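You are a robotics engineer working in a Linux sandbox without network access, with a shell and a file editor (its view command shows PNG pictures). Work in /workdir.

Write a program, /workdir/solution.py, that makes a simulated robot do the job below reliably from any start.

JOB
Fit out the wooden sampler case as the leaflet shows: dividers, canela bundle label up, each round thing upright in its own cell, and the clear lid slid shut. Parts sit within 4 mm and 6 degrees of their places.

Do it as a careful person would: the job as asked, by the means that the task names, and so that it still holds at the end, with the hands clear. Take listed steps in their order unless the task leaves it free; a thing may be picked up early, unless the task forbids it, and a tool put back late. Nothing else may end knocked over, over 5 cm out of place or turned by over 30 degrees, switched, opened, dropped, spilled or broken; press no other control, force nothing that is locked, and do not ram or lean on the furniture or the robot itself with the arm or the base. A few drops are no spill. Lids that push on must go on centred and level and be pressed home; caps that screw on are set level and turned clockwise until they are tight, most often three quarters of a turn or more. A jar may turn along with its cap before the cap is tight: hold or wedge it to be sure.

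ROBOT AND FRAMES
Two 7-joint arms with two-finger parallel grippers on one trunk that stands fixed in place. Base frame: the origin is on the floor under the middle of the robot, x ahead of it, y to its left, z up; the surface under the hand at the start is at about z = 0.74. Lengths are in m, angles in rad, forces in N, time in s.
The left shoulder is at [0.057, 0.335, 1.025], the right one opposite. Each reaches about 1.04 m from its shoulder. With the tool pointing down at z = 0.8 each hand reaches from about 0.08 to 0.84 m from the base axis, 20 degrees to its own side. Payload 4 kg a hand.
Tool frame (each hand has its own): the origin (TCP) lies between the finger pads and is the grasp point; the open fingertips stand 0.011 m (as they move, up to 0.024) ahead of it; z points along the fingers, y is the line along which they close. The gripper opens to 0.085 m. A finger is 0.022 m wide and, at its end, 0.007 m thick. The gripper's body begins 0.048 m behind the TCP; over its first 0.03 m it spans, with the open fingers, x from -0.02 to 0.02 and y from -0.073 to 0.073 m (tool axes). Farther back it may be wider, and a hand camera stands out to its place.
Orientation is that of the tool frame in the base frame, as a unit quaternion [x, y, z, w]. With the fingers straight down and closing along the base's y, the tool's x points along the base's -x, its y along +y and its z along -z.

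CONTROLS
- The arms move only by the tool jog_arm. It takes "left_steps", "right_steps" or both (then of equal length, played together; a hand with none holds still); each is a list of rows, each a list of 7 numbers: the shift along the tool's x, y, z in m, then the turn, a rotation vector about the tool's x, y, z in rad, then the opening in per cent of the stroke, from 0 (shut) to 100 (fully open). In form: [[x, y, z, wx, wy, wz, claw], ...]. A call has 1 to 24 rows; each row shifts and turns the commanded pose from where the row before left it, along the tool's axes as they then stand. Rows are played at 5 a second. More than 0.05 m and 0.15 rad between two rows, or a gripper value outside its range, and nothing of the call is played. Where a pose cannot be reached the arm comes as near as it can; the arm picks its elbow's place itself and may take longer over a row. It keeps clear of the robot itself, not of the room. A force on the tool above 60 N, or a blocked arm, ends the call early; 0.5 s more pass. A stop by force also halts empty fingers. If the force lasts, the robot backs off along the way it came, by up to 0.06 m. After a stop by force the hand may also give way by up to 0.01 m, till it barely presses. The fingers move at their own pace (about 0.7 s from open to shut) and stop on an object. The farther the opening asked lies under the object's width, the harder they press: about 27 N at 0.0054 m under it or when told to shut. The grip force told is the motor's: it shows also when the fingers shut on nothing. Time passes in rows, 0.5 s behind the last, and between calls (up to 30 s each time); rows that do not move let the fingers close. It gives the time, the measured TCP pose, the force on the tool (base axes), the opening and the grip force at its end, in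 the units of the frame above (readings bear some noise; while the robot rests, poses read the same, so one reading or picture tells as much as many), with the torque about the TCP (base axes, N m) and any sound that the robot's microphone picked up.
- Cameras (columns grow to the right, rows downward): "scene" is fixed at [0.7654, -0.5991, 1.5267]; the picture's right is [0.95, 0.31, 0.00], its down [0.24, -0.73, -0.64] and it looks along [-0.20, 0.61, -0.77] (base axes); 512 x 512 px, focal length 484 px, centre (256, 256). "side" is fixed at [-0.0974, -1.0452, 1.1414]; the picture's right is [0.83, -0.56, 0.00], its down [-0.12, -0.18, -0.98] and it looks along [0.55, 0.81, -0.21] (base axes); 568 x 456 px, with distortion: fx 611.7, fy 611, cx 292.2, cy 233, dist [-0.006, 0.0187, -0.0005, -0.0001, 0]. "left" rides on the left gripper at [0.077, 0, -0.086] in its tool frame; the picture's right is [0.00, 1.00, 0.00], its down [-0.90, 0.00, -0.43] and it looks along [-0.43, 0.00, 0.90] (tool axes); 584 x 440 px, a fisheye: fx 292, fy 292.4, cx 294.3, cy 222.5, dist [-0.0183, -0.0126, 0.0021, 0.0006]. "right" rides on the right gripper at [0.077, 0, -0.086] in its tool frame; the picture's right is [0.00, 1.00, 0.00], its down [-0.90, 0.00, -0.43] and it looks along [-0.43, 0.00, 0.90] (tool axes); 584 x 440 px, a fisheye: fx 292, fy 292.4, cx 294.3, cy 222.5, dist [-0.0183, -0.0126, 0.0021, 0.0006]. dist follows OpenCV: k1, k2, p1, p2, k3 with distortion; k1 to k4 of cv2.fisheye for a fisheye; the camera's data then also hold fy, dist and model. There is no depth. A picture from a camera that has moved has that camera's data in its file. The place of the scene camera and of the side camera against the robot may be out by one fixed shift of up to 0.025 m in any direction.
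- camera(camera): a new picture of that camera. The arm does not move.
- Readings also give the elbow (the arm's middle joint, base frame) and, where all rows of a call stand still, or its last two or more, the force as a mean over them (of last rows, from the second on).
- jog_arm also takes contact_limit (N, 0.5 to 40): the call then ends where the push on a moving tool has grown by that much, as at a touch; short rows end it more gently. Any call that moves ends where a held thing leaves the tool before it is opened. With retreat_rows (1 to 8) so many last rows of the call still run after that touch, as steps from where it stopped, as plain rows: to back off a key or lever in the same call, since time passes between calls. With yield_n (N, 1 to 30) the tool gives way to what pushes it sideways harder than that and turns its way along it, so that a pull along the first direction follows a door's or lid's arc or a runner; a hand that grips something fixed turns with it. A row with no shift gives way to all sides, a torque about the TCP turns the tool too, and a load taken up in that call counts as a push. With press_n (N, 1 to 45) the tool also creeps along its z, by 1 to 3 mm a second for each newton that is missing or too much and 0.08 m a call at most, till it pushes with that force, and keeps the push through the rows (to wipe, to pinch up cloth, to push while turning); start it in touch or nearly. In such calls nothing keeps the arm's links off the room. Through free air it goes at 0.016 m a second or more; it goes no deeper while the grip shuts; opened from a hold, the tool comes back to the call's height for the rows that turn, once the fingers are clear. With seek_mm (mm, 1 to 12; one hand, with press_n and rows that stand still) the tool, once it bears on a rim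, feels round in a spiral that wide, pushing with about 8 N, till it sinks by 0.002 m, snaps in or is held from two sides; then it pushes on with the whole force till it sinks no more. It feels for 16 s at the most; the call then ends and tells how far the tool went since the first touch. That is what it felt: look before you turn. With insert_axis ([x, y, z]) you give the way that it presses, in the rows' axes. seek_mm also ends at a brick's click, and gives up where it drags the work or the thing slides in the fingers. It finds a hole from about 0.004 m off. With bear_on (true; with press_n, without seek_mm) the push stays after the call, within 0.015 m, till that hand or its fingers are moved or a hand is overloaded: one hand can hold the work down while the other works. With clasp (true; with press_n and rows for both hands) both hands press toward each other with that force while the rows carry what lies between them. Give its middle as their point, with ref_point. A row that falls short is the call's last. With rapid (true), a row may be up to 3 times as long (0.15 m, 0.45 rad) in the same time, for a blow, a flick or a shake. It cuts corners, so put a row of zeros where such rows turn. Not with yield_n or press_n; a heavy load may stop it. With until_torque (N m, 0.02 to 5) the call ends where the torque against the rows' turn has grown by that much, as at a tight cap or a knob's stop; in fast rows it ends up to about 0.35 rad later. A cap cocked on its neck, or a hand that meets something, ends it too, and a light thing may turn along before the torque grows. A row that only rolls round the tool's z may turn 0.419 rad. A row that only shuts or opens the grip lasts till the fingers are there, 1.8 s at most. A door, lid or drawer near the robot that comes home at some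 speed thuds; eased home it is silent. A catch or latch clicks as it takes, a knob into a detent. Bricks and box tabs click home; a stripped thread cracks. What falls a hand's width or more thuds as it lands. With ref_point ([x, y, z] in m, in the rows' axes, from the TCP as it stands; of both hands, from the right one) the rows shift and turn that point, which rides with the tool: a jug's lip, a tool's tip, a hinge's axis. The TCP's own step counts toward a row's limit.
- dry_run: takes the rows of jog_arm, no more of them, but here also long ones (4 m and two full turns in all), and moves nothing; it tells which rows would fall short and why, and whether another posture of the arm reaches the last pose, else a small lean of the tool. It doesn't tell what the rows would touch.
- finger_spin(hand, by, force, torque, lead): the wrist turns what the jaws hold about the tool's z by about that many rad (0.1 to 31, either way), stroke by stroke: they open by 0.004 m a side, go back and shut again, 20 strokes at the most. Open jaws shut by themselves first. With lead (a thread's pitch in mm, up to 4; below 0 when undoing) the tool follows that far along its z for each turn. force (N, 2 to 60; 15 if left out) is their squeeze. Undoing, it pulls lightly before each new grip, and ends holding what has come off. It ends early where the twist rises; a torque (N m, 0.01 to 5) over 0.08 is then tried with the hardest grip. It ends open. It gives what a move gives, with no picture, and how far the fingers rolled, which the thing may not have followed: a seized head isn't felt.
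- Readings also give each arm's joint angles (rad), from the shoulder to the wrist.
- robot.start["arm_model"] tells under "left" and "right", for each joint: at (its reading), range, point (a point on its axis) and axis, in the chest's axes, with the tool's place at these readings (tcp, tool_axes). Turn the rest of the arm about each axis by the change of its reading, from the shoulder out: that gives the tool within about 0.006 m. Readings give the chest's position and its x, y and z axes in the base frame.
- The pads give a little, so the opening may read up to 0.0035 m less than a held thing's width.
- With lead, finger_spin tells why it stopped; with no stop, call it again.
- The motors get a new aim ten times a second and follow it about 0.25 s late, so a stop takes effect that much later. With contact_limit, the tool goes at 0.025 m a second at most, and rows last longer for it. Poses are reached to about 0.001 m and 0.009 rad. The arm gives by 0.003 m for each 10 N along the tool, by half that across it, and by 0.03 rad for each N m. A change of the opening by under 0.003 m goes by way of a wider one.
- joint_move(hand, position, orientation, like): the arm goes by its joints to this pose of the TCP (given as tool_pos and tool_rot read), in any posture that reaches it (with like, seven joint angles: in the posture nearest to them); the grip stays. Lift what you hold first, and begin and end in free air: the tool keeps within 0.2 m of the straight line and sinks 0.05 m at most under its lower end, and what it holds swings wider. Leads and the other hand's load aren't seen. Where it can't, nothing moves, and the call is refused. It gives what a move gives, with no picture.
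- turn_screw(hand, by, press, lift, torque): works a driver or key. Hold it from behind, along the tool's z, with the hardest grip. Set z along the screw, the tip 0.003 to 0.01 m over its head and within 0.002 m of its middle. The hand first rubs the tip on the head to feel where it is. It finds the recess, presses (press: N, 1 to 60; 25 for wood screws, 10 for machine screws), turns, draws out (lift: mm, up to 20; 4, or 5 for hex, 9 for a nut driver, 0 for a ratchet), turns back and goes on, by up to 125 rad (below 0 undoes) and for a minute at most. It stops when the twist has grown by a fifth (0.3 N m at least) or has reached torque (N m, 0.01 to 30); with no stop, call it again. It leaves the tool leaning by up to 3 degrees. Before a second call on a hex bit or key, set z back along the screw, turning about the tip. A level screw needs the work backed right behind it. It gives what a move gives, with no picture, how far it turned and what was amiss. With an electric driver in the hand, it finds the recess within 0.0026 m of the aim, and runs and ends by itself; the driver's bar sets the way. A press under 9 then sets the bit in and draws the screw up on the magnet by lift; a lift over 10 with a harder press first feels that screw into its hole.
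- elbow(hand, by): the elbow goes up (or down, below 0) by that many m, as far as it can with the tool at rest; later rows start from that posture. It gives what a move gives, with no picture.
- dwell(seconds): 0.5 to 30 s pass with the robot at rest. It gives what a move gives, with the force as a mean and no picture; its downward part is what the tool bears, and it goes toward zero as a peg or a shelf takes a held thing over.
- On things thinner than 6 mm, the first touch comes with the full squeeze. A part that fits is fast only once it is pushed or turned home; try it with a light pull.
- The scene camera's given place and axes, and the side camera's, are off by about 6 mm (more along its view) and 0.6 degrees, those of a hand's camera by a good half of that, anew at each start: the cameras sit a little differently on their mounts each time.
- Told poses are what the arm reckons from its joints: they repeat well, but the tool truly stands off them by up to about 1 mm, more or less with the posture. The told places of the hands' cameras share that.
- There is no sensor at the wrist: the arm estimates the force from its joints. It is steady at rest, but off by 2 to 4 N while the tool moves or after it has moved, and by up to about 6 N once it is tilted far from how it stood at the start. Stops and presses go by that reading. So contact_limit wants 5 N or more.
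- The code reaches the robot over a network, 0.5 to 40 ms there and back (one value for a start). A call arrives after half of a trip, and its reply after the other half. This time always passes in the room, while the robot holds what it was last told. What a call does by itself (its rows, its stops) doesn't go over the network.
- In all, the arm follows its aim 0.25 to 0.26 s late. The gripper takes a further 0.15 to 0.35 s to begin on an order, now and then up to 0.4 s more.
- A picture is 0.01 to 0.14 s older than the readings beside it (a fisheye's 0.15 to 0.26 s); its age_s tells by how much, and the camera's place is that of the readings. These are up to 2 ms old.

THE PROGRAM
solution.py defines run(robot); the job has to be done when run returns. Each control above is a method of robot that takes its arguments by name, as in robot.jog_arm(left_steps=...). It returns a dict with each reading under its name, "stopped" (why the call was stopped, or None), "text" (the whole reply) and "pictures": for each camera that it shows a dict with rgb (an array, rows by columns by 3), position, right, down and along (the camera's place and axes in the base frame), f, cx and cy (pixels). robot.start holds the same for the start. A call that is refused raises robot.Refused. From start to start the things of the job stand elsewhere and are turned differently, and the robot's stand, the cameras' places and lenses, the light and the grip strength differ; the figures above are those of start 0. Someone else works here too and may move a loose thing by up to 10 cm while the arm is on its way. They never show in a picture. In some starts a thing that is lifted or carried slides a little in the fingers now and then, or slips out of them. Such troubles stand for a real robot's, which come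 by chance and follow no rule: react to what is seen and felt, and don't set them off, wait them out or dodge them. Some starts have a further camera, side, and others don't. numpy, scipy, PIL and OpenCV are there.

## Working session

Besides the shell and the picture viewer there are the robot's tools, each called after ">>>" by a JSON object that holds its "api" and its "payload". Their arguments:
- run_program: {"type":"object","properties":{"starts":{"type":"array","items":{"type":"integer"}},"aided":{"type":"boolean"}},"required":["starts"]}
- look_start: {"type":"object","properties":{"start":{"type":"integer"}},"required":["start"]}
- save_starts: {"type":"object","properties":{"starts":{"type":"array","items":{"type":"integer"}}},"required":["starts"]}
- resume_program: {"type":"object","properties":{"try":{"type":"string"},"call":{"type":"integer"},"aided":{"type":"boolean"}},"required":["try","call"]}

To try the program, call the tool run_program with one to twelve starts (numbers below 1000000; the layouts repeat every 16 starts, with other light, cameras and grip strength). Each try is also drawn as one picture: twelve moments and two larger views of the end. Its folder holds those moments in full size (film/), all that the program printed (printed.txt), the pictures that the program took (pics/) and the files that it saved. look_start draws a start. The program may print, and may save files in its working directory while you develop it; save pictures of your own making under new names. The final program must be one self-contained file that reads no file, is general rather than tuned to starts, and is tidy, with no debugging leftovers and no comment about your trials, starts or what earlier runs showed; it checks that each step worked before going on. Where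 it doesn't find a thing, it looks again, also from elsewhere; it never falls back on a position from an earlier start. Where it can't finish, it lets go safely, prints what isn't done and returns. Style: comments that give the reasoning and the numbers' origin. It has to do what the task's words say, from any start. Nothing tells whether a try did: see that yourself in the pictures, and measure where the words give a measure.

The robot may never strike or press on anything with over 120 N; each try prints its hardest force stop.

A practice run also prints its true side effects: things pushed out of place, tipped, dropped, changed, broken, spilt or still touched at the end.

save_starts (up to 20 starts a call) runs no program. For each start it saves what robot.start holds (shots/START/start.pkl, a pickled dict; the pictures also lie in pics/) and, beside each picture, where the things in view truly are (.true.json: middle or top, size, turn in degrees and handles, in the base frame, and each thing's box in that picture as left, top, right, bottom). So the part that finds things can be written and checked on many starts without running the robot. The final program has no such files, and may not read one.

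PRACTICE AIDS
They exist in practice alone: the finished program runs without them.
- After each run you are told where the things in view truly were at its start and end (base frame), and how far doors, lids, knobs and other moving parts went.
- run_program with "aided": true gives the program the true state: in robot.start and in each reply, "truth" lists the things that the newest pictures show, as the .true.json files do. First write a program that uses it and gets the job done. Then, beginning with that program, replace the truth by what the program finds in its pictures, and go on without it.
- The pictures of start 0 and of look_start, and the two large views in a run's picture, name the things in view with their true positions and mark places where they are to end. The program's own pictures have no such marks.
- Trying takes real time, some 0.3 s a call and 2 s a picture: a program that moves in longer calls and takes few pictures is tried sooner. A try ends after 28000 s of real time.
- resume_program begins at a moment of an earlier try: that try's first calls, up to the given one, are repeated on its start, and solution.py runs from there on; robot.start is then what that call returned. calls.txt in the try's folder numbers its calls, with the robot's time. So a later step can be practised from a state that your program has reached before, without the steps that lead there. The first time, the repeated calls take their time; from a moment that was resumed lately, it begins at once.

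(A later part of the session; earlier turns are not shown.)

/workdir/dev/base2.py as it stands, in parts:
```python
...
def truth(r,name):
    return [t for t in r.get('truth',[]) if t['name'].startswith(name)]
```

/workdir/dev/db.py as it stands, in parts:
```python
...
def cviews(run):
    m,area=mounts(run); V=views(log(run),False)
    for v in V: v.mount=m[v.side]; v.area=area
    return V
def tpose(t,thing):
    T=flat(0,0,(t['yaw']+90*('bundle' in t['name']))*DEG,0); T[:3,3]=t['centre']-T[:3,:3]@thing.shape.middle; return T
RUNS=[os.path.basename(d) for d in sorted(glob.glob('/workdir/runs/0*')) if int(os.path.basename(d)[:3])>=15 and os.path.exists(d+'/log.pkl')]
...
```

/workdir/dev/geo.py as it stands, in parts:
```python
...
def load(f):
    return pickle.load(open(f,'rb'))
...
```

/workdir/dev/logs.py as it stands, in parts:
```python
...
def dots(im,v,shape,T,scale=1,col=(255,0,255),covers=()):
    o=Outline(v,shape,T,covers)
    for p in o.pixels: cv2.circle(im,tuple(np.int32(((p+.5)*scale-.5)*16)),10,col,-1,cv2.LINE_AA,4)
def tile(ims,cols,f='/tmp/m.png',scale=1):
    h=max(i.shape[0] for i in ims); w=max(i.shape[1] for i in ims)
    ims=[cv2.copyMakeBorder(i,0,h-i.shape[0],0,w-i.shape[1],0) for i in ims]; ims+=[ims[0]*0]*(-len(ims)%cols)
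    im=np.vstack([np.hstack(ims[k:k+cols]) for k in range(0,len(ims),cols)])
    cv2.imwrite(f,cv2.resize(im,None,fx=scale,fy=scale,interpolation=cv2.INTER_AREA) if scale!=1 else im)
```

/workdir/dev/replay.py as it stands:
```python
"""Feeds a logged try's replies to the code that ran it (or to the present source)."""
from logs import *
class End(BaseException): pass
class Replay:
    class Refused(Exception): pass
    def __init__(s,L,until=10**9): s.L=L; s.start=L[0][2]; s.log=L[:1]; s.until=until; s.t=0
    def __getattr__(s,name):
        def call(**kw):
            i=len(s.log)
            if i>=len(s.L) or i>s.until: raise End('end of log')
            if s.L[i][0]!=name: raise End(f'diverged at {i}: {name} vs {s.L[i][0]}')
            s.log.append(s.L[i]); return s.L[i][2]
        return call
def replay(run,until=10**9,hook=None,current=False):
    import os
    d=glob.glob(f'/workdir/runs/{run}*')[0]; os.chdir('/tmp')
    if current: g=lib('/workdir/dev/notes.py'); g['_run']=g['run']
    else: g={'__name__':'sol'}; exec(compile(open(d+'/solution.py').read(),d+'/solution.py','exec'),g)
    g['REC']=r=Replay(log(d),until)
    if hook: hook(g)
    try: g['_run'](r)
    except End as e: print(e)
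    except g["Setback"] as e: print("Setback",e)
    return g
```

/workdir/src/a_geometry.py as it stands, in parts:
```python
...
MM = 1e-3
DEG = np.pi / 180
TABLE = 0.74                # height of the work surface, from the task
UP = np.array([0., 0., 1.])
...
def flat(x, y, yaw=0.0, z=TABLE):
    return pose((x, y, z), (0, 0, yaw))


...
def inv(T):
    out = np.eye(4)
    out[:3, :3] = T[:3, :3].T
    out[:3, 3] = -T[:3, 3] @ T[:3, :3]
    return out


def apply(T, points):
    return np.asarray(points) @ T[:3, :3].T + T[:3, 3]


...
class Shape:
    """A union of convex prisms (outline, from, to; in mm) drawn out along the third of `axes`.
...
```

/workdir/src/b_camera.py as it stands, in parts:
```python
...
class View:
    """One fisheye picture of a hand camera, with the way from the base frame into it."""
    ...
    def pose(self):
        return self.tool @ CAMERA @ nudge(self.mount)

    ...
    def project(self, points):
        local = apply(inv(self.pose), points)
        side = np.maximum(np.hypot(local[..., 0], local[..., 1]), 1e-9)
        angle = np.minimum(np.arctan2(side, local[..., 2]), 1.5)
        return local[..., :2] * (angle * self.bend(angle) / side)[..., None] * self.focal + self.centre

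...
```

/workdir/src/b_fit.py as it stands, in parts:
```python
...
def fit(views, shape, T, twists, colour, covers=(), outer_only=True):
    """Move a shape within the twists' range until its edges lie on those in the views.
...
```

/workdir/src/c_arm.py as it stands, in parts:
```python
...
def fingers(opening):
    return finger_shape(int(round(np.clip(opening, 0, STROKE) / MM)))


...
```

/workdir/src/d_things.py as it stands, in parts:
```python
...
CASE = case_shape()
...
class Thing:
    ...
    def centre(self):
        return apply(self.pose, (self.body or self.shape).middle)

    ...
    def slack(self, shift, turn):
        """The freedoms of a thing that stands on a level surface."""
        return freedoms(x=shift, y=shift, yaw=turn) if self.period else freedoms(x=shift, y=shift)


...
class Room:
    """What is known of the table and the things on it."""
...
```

View /tmp/m.png

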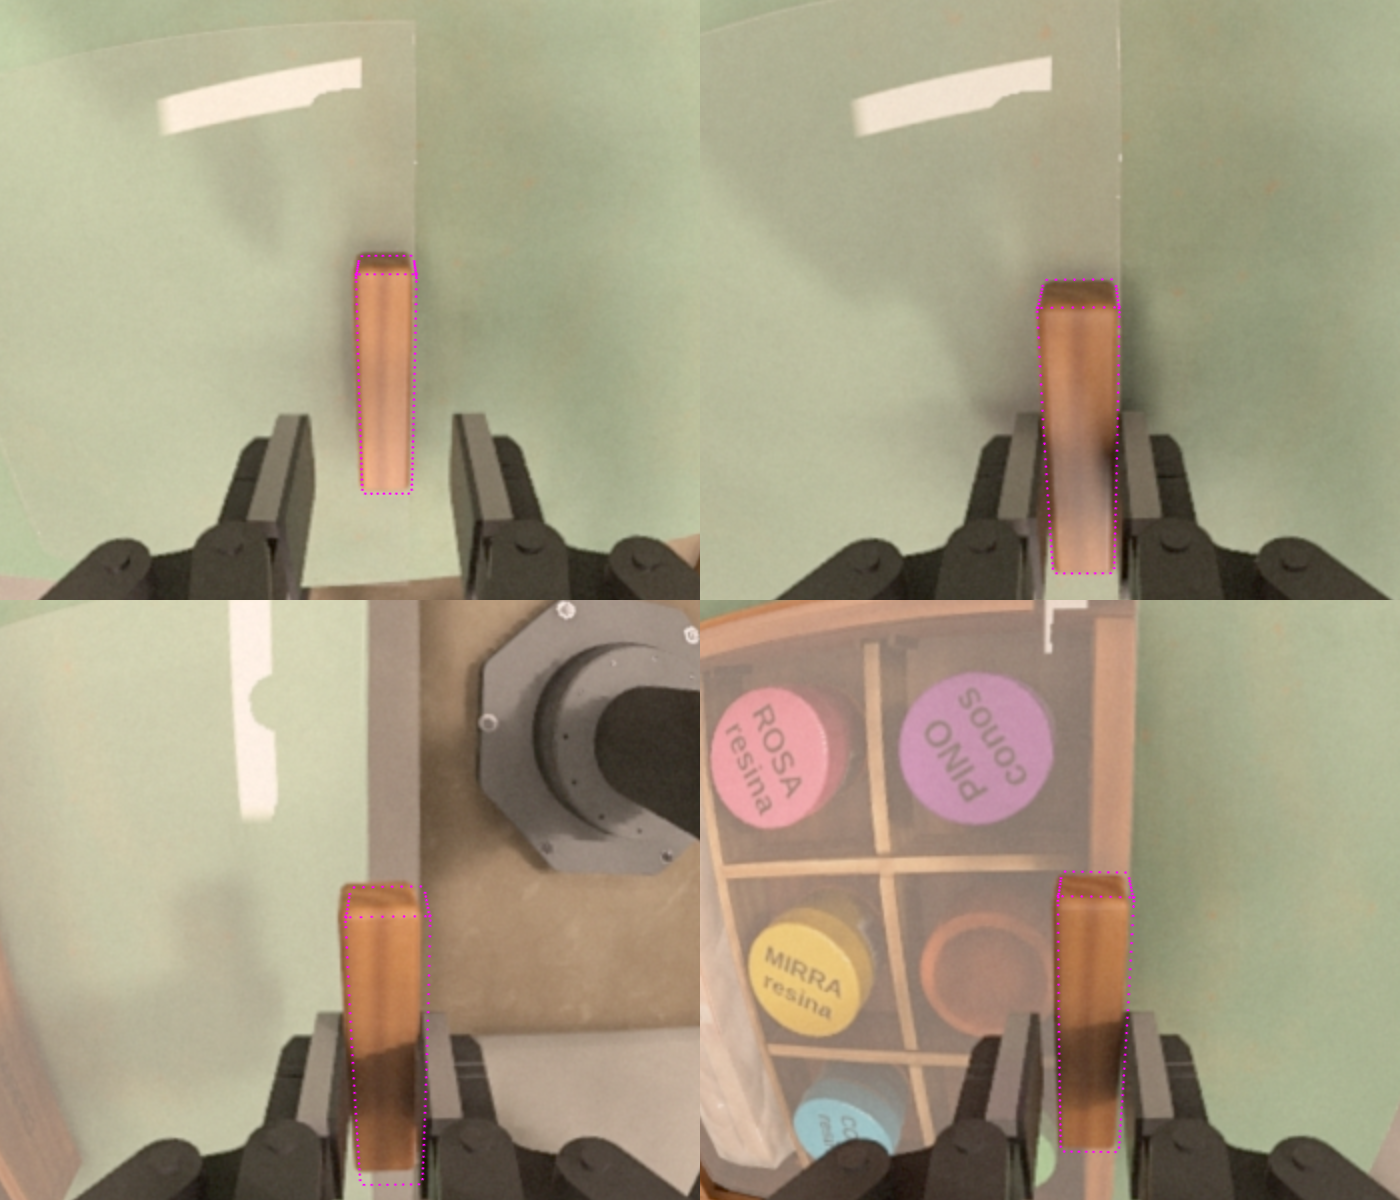

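```bash
cd /workdir/dev && cat > picks.py <<'EOF'
"""Caches the close views in which a part was watched, with the truth."""
from db import *
NAME={'lid':'clear sliding lid','canela':'canela bar bundle'}
def collect():
    out=[]
    for run in RUNS:
        if int(run[:3])<20 or not os.path.exists('/workdir/runs/%s/notes.txt'%run): continue
        want=[(int(l.split()[0]),l.split()[1],l.split()[2]) for l in open('/workdir/runs/%s/notes.txt'%run) if len(l.split())>3 and l.split()[2] in NAME and l.split()[1] in('watch','bias','still')]
        if not want: continue
        try: V={v.n:v for v in cviews(run)}
        except Exception as e: print(run,e); continue
        seen=set()
        for n,what,name in want:
            if n not in V or (run[4:],name,what,n>100) in seen and '87' in run: continue
            seen.add((run[4:],name,what,n>100)); v=V[n]
            t=[t for t in v.truth if t['name']==NAME[name]]; c=[t for t in v.truth if 'sampler case' in t['name']]
            if t and t[0]['tilt']<2: out.append((run,n,what,name,dict(rgb=v.rgb.astype(np.uint8),f=v.focal[0],fy=v.focal[1],cx=v.centre[0],cy=v.centre[1],dist=v.dist),v.tool,v.mount,v.opening,t[0],c[0] if c else None))
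    return out
F2='/tmp/picks.pkl'
if not os.path.exists(F2): pickle.dump(collect(),open(F2,'wb'))
PICKS=pickle.load(open(F2,'rb'))
def each(name,whats=('watch',)):
    for run,n,what,nm,pic,tool,mount,op,t,c in PICKS:
        if nm==name and what in whats: yield run,n,View(pic,tool,mount,fingers(op+MM)),t,c
if __name__=='__main__': print(len(PICKS))
EOF
python3 picks.py; cat > /tmp/l1.py <<'EOF'
import sys; sys.path.insert(0,'/workdir/dev')
from picks import *
R=Room(); lid=R.lid
dark=((0.6,-0.22,-0.6),(0.13,0.15,0.7),0.4)
for run,n,v,t,c in each('lid'):
    T0=tpose(t,lid)
    if np.linalg.norm((v.tool-T0)[:2,3])>.02: continue
    line='%s %3d z%2.0f'%(run[9:],n,(T0[2,3]-TABLE)*1e3)
    for col,oo in ((lid.colour,True),(lid.colour,False),(dark,True),(dark,False),(None,False)):
        es=[fit([v],lid.look,T0@pose((dx*MM,1*MM,0)),lid.slack(.008,.07),col,(),oo) for dx in (-4,4)]
        line+=' | '+' '.join('%4.1f'%((inv(T0)@T)[0,3]*1e3) for T,a in es)+' %.2f'%min(a for T,a in es)
    print(line)
EOF
python3 /tmp/l1.py
```

```text
192
64 253 z-0 | -0.1 -0.1 0.91 |  0.1  0.1 0.92 | -0.1 -0.1 0.91 |  0.1  0.1 0.91 |  0.1  0.1 0.92
64 287 z46 | -7.7 -1.1 0.77 | -7.7 -1.4 0.70 | -1.1 -1.1 0.92 | -1.4 -1.4 0.92 | -1.4 -1.4 0.91
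76 289 z-0 | -0.6 -0.6 1.00 | -0.5 -0.5 0.99 | -0.6 -0.6 1.00 | -0.5 -0.5 0.99 | -0.5 -0.5 0.99
76 330 z46 | -7.1 -1.1 0.84 | -1.2 -1.2 0.93 | -1.1 -1.1 0.94 | -1.2 -1.2 0.94 | -1.2 -1.2 0.94
66 286 z-0 |  4.6  4.6 0.69 |  4.6  4.6 0.64 | -0.2 -0.2 0.79 | -0.1 -0.1 0.81 | -0.1 -0.1 0.82
66 322 z46 | -0.6 -0.6 0.89 | -0.5 -0.5 0.87 | -0.6 -0.6 0.89 | -0.5 -0.5 0.87 | -0.5 -0.5 0.88
67 245 z-0 |  0.8  0.8 0.89 |  0.8  0.8 0.89 |  0.8  0.8 0.88 |  0.8  0.8 0.88 |  0.8  0.8 0.88
67 278 z46 |  1.1  1.1 0.95 |  1.2  1.2 0.91 |  1.1  1.1 0.95 |  1.2  1.2 0.91 |  1.2  1.2 0.91
70 298 z-0 |  5.1  5.1 0.92 | -0.4  5.1 0.86 | -0.4 -0.4 1.00 | -0.4 -0.4 0.99 | -0.1 -0.1 0.99
70 333 z46 |  0.4  5.5 0.82 |  0.3  0.3 0.94 |  0.4  0.4 0.97 |  0.3  0.3 0.95 |  0.3  0.3 0.97
72 268 z-0 | -0.5 -0.5 0.94 | -0.4 -0.4 0.90 | -0.5 -0.5 0.94 | -0.4 -0.4 0.91 | -0.3 -0.3 0.93
72 304 z46 | -0.3 -0.3 0.92 | -0.3 -0.3 0.91 | -0.3 -0.3 0.93 | -0.3 -0.3 0.94 | -0.3 -0.3 0.96
77 279 z-0 | -3.8 -3.8 0.85 | -3.8 -3.8 0.79 |  0.9  0.9 0.99 |  1.0  1.0 0.99 |  1.0  1.0 0.99
79 317 z-0 | -3.6  1.0 0.81 |  1.2  1.2 0.97 |  1.0  1.0 0.98 |  1.2  1.2 0.97 |  1.2  1.2 0.97
79 356 z46 | -5.4 -5.4 0.86 | -5.4 -5.4 0.79 |  1.0  1.0 0.89 |  0.9  0.9 0.90 |  0.9  0.9 0.84
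81 285 z-0 | -0.6 -0.6 0.99 | -0.5 -0.5 0.95 | -0.6 -0.6 0.99 | -0.5 -0.5 0.95 | -0.5 -0.5 0.95
81 318 z46 | -0.5 -0.5 0.94 | -0.5 -0.5 0.92 | -0.5 -0.5 0.94 | -0.5 -0.5 0.93 | -0.5 -0.5 0.94
84 248 z-0 |  0.1  0.1 0.95 | -0.0 -0.0 0.94 |  0.1  0.1 0.95 | -0.0 -0.0 0.94 | -0.0 -0.0 0.94
84 276 z46 |  0.4  6.5 0.76 |  0.4  0.4 0.86 |  0.4  0.4 0.90 |  0.4  0.4 0.88 |  0.4  0.4 0.88
85 334 z-0 |  0.5  0.5 0.97 |  0.5  0.5 0.96 |  0.5  0.5 0.97 |  0.5  0.5 0.96 |  0.5  0.5 0.96
85 357 z-0 | -5.3  0.2 0.81 |  0.2  0.2 0.91 |  0.2  0.2 0.91 |  0.2  0.2 0.91 |  0.2  0.2 0.91
85 359 z-0 | -4.6 -4.6 0.81 | -4.6  0.3 0.76 |  0.3  0.3 0.93 |  0.3  0.3 0.93 |  0.3  0.3 0.93
85 376 z-0 | -4.3 -4.3 0.84 | -4.3 -4.3 0.77 |  0.5  0.5 0.91 |  0.7  0.7 0.91 |  0.7  0.7 0.91
85 416 z-0 |  5.4  5.4 0.83 |  0.4  5.4 0.77 |  0.3  0.3 0.96 |  0.4  0.4 0.95 |  0.4  0.4 0.95
90 276 z-0 |  4.6  4.6 0.68 | -0.3 -0.3 0.84 | -0.1 -0.1 0.83 | -0.3 -0.3 0.85 | -0.3 -0.3 0.85
90 312 z46 | -0.2 -0.2 0.77 | -0.1 -0.1 0.77 | -0.2 -0.2 0.78 | -0.1 -0.1 0.77 | -0.1 -0.1 0.77
91 261 z-0 |  0.5  0.5 0.88 |  0.5  0.5 0.88 |  0.5  0.5 0.87 |  0.5  0.5 0.87 |  0.5  0.5 0.88
91 285 z-0 |  0.9  0.9 0.86 |  0.9  0.9 0.86 |  0.9  0.9 0.86 |  0.9  0.9 0.86 |  0.9  0.9 0.86
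91 313 z46 |  1.0  1.0 0.90 |  1.0  1.0 0.90 |  1.0  1.0 0.90 |  1.0  1.0 0.90 |  1.0  1.0 0.90
```

```bash
cd /workdir/dev && cat > /tmp/l2.py <<'EOF'
import sys; sys.path.insert(0,'/workdir/dev')
from picks import *
R=Room(); b=R.bundle
AX=np.array([(1., 0, 0), (0, 0, 1), (0, -1, 0)])
def wr(e,ridge=87.5,bevel=3,trusted=lambda p:True): return Shape([([(-ridge, 17), (-e, 0), (e, 0), (ridge, 17), (e, 34), (-e, 34)], -14.5, 14.5)],bevel=bevel,axes=AX,limbs=True,trusted=trusted)
wide=((0.29, 0.09, -0.1), (0.1, 0.09, 0.6), 0)
VAR=[(b.look,b.colour),(b.look,wide),(b.look,None),(wr(86),wide),(wr(84),wide)]
E=[]
for run,n,v,t,c in each('canela',('watch','still')):
    T0=tpose(t,b)
    if abs(T0[2,3]-TABLE-.003)>.005: continue
    if apply(inv(T0),v.eye)[0]<0: T0=T0@pose(turn=np.pi*UP)
    eye=apply(inv(T0),v.eye)*1e3
    if np.linalg.norm(eye)>250: continue
    cov=[(CASE,flat(*c['centre'][:2],c['yaw']*DEG))] if c else []
    line='%s %3d z%2.0f eye %4.0f %4.0f %4.0f'%(run[9:],n,(T0[2,3]-TABLE)*1e3,*eye); row=[]
    for look,col in VAR:
        es=[fit([v],look,T0@pose((dx*MM,1*MM,0)),b.slack(.008,.07),col,cov) for dx in (-3,3)]
        e=[(inv(T0)@T)[0,3]*1e3 for T,a in es]; row.append(e)
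        line+=' | %4.1f %4.1f'%tuple(e)
    E.append(row)
    if np.abs(row).max()>2.2: print(line)
E=np.array(E); print(len(E),'mean',E.mean((0,2)),'rms',np.sqrt((E**2).mean((0,2))),'max',np.abs(E).max((0,2)))
EOF
python3 /tmp/l2.py
```

```text
66  55 z 0 eye   75   -6  165 |  2.6  2.6 |  2.6  2.6 |  2.6  2.6 |  2.7  2.7 |  3.1  3.1
66  79 z 6 eye    3   43  165 |  1.9  1.9 |  1.9  1.9 |  1.8  1.8 |  2.8  2.8 |  1.0  1.0
66  81 z 6 eye    9   -1  184 |  0.5  0.5 |  0.4  0.4 |  0.4  0.4 |  2.9  2.9 |  1.2  1.2
66 282 z 6 eye    2  -13  219 |  1.6  1.6 |  1.6  1.6 | -0.4 -0.3 |  2.4  2.4 |  0.6  0.6
67  31 z 0 eye   82   -3  167 |  2.0  3.2 |  1.9  3.2 | -3.5  3.3 |  3.2  3.2 |  2.0  3.3
70 295 z 6 eye    0    6  226 |  0.6  0.6 |  0.6  0.6 |  0.6  0.6 |  2.2  2.2 |  0.5  0.5
72  68 z 0 eye   77    7  168 |  2.3  2.3 |  2.4  2.4 | -0.6  2.3 |  1.2  1.2 |  2.8  2.8
72  42 z 0 eye   77    7  169 |  2.5  2.5 |  2.5  2.5 | -0.7  2.5 |  1.5  1.5 |  2.8  2.8
77  42 z 0 eye   79    0  168 |  3.7  3.7 |  3.7  3.7 |  0.9  3.8 |  2.7  2.7 |  4.1  4.1
85  36 z 0 eye   83    1  176 |  2.7  2.7 |  2.8  2.8 |  2.8  2.8 |  2.2  2.2 |  2.8  2.8
87  31 z 0 eye  159   39  165 |  2.3  7.7 |  4.2  7.5 | -8.2 -8.2 |  3.3  9.9 |  3.3 11.6
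89  30 z 0 eye   78   -1  171 |  2.5  2.5 |  2.5  2.5 |  2.0  2.5 |  2.1  2.1 |  2.9  2.9
91  29 z 0 eye   72    5  159 |  2.5  2.5 |  2.5  2.5 |  2.4  2.4 |  2.0  2.0 |  3.4  3.4
91  58 z 6 eye    4 -101  158 |  1.5  1.5 |  1.5  1.5 |  1.5  1.5 |  2.7  2.7 |  1.0  1.0
94  30 z 0 eye   81    0  174 |  2.5  2.5 |  2.5  2.5 | -0.2 -4.1 |  2.4  2.4 |  2.1  2.5
94  60 z 0 eye   81   -1  174 |  2.4  2.4 |  2.6  2.6 | -0.0  2.6 |  2.6  2.6 |  1.3  2.7
64 mean [0.808 0.822 0.316 1.183 0.823] rms [1.47  1.497 1.575 1.861 1.7  ] max [ 7.722  7.542  8.158  9.886 11.575]
```

```bash
cd /workdir/dev && cat > /tmp/l3.py <<'EOF'
import sys; sys.path.insert(0,'/workdir/dev')
from picks import *
R=Room(); b=R.bundle; ims=[]; ims2=[]
for run,n,v,t,c in each('canela',('watch',)):
    if (run[9:],n) in (('77',42),('85',36),('94',30),('64',31),('76',31),('91',29)) and len(ims)<6:
        T0=tpose(t,b)
        if apply(inv(T0),v.eye)[0]<0: T0=T0@pose(turn=np.pi*UP)
        for x,out in((87,ims),(-85,ims2)):
            p=v.project(apply(T0,np.array([x,0,25])*MM)); k=4; x0,y0=np.int32(p)-(38,30)
            im=cv2.resize(bgr(v,1),None,fx=k,fy=k,interpolation=cv2.INTER_CUBIC); dots(im,v,b.look,T0,k); out.append(im[y0*k:(y0+60)*k,x0*k:(x0+76)*k])
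tile(ims+ims2,6,scale=.8)
EOF
python3 /tmp/l3.py
```

```text
(no output)
```

View /tmp/m.png

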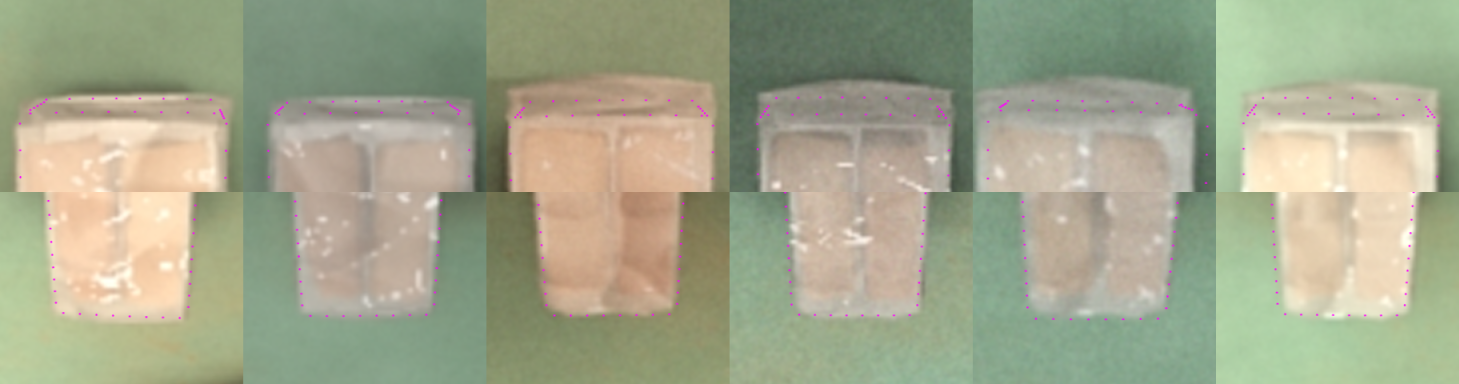

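```bash
cd /workdir/dev && sed -i 's/^VAR=.*/top=lambda p:(np.abs(p[:,0])<83)|(p[:,2]>33)\ndef bx(e,bevel): return Shape([box(-e,e,-14.5,14.5,0,34)],bevel=bevel,trusted=lambda p:(np.abs(p[:,0])<e-.5)|(p[:,2]>33))\nVAR=[(b.look,b.colour,True),(bx(84.5,3),b.colour,False),(bx(84.5,3),None,False),(bx(84,3),b.colour,False),(bx(85,3),b.colour,False),(bx(84,2),b.colour,False)]/; s/for look,col in VAR/for look,col,oo in VAR/; s/col,cov) for dx/col,cov,oo) for dx/; s/row.append(e)/row.append(e); AG.append(min(a for T,a in es))/; s/^E=\[\]/E=[]; AG=[]/' /tmp/l2.py && echo "AG=np.array(AG).reshape(len(E),-1); print(np.percentile(AG,[3,10,50],axis=0))" >> /tmp/l2.py && sed -i 's/if np.abs(row).max()>2.2/if np.abs(row[1:]).max()>2.2/' /tmp/l2.py && python3 /tmp/l2.py
```

```text
64  31 z 0 eye   77   -8  166 |  0.6  0.6 |  2.6  2.6 | -1.4 -1.4 |  3.1  3.1 |  2.1  2.1 |  3.0  3.0
76  31 z 0 eye   74    2  170 |  0.7  0.7 |  2.5  2.5 | -1.2 -1.2 |  3.0  3.0 |  1.9  1.9 |  2.9  2.9
66  55 z 0 eye   75   -6  165 |  2.6  2.6 |  4.6  4.6 |  4.6  4.6 |  5.3  5.3 |  3.9  3.9 |  5.0  5.0
67  31 z 0 eye   82   -3  167 |  2.0  3.2 | -0.8  5.3 | -0.8 -0.8 | -1.6 -1.6 |  4.8  4.8 | -0.3  5.8
70  74 z 0 eye   82   -1  169 |  0.6  0.6 |  3.0  3.0 |  3.0  3.0 |  3.4  3.4 |  2.5  2.5 |  3.4  3.4
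72  68 z 0 eye   77    7  168 |  2.3  2.3 |  4.0  4.0 | -1.7 -1.7 |  4.0  4.0 |  3.6  3.6 |  4.3  4.2
72 111 z 6 eye   80   -5  174 |  1.1  1.1 |  3.3  3.3 | -0.7 -0.7 | -0.4 -0.4 |  2.8  2.8 |  3.8  3.8
72 160 z 6 eye   79   -3  176 |  1.4  1.4 |  3.5  3.5 |  3.5  3.5 |  4.0  4.0 |  3.1  3.1 |  4.0  4.0
72 201 z 6 eye   79   -3  176 |  0.8  0.8 |  3.0  3.0 | -1.1 -1.1 |  3.5  3.5 |  2.4  2.4 |  3.4  3.4
72 246 z 6 eye   80   -2  176 |  0.6  0.7 |  2.9  2.9 | -1.3 -1.3 |  3.4  3.4 |  2.4  2.4 |  3.3  3.3
79  32 z 0 eye   80    0  169 |  1.6  1.6 | -2.1 -2.1 | -2.1 -2.1 | -2.9 -2.9 | -2.5 -2.5 | -1.6 -1.6
72  42 z 0 eye   77    7  169 |  2.5  2.5 |  3.8  3.8 | -1.6 -1.6 |  4.0  4.0 |  3.5  3.5 |  3.9  3.9
77  42 z 0 eye   79    0  168 |  3.7  3.7 |  5.7  5.7 | -0.3 -0.3 |  6.2 -1.2 |  5.0  5.0 |  6.1  6.1
79  32 z 0 eye   80   -0  170 |  1.4  1.4 | -2.2 -2.2 | -2.2 -2.2 | -3.1 -3.1 | -2.6 -2.6 | -1.8 -1.8
81  31 z 0 eye   78    1  164 |  0.4  0.4 |  2.4  2.4 | -1.6 -1.6 |  2.9  2.9 |  1.9  1.9 |  2.9  2.9
81  47 z 0 eye   80    0  165 |  1.3  1.3 |  3.3  3.3 | -0.7 -0.7 |  3.8  3.8 |  2.8  2.8 |  3.8  3.8
84  32 z 0 eye   79   -2  172 |  0.3  0.3 | -1.7 -1.7 | -1.7 -1.7 | -1.3  2.9 |  1.9  1.9 |  2.9  2.9
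85  36 z 0 eye   83    1  176 |  2.7  2.7 |  4.8  4.8 | -1.5  4.8 |  5.3  5.3 |  4.3  4.3 |  5.2  5.2
87  31 z 0 eye  159   39  165 |  2.3  7.7 | -9.5 -9.5 | -9.5 -9.5 | -10.1 -4.7 | -9.1 -8.4 | -9.3 -5.6
89  30 z 0 eye   78   -1  171 |  2.5  2.5 |  4.7  4.7 | -1.0 -1.0 |  5.0  5.0 |  4.0  4.0 |  5.1  5.1
90  32 z 0 eye   80   -1  173 |  1.6  1.6 |  3.8  3.8 | -0.2 -0.2 |  4.3  4.3 |  3.3  3.3 |  4.3  4.3
91  29 z 0 eye   72    5  159 |  2.5  2.5 |  3.5  3.5 | -0.3 -0.3 |  4.2  4.2 |  3.0  3.0 |  4.0  4.0
64 mean [ 0.808  0.729 -0.279  0.606  0.73   0.929] rms [1.47  2.38  1.715 2.428 2.188 2.486] max [ 7.722  9.463  9.512 10.086  9.085  9.293]
[[0.572 0.753 0.752 0.729 0.75  0.882]
 [0.667 0.867 0.865 0.826 0.868 0.901]
 [0.897 0.944 0.98  0.928 0.931 0.974]]
```

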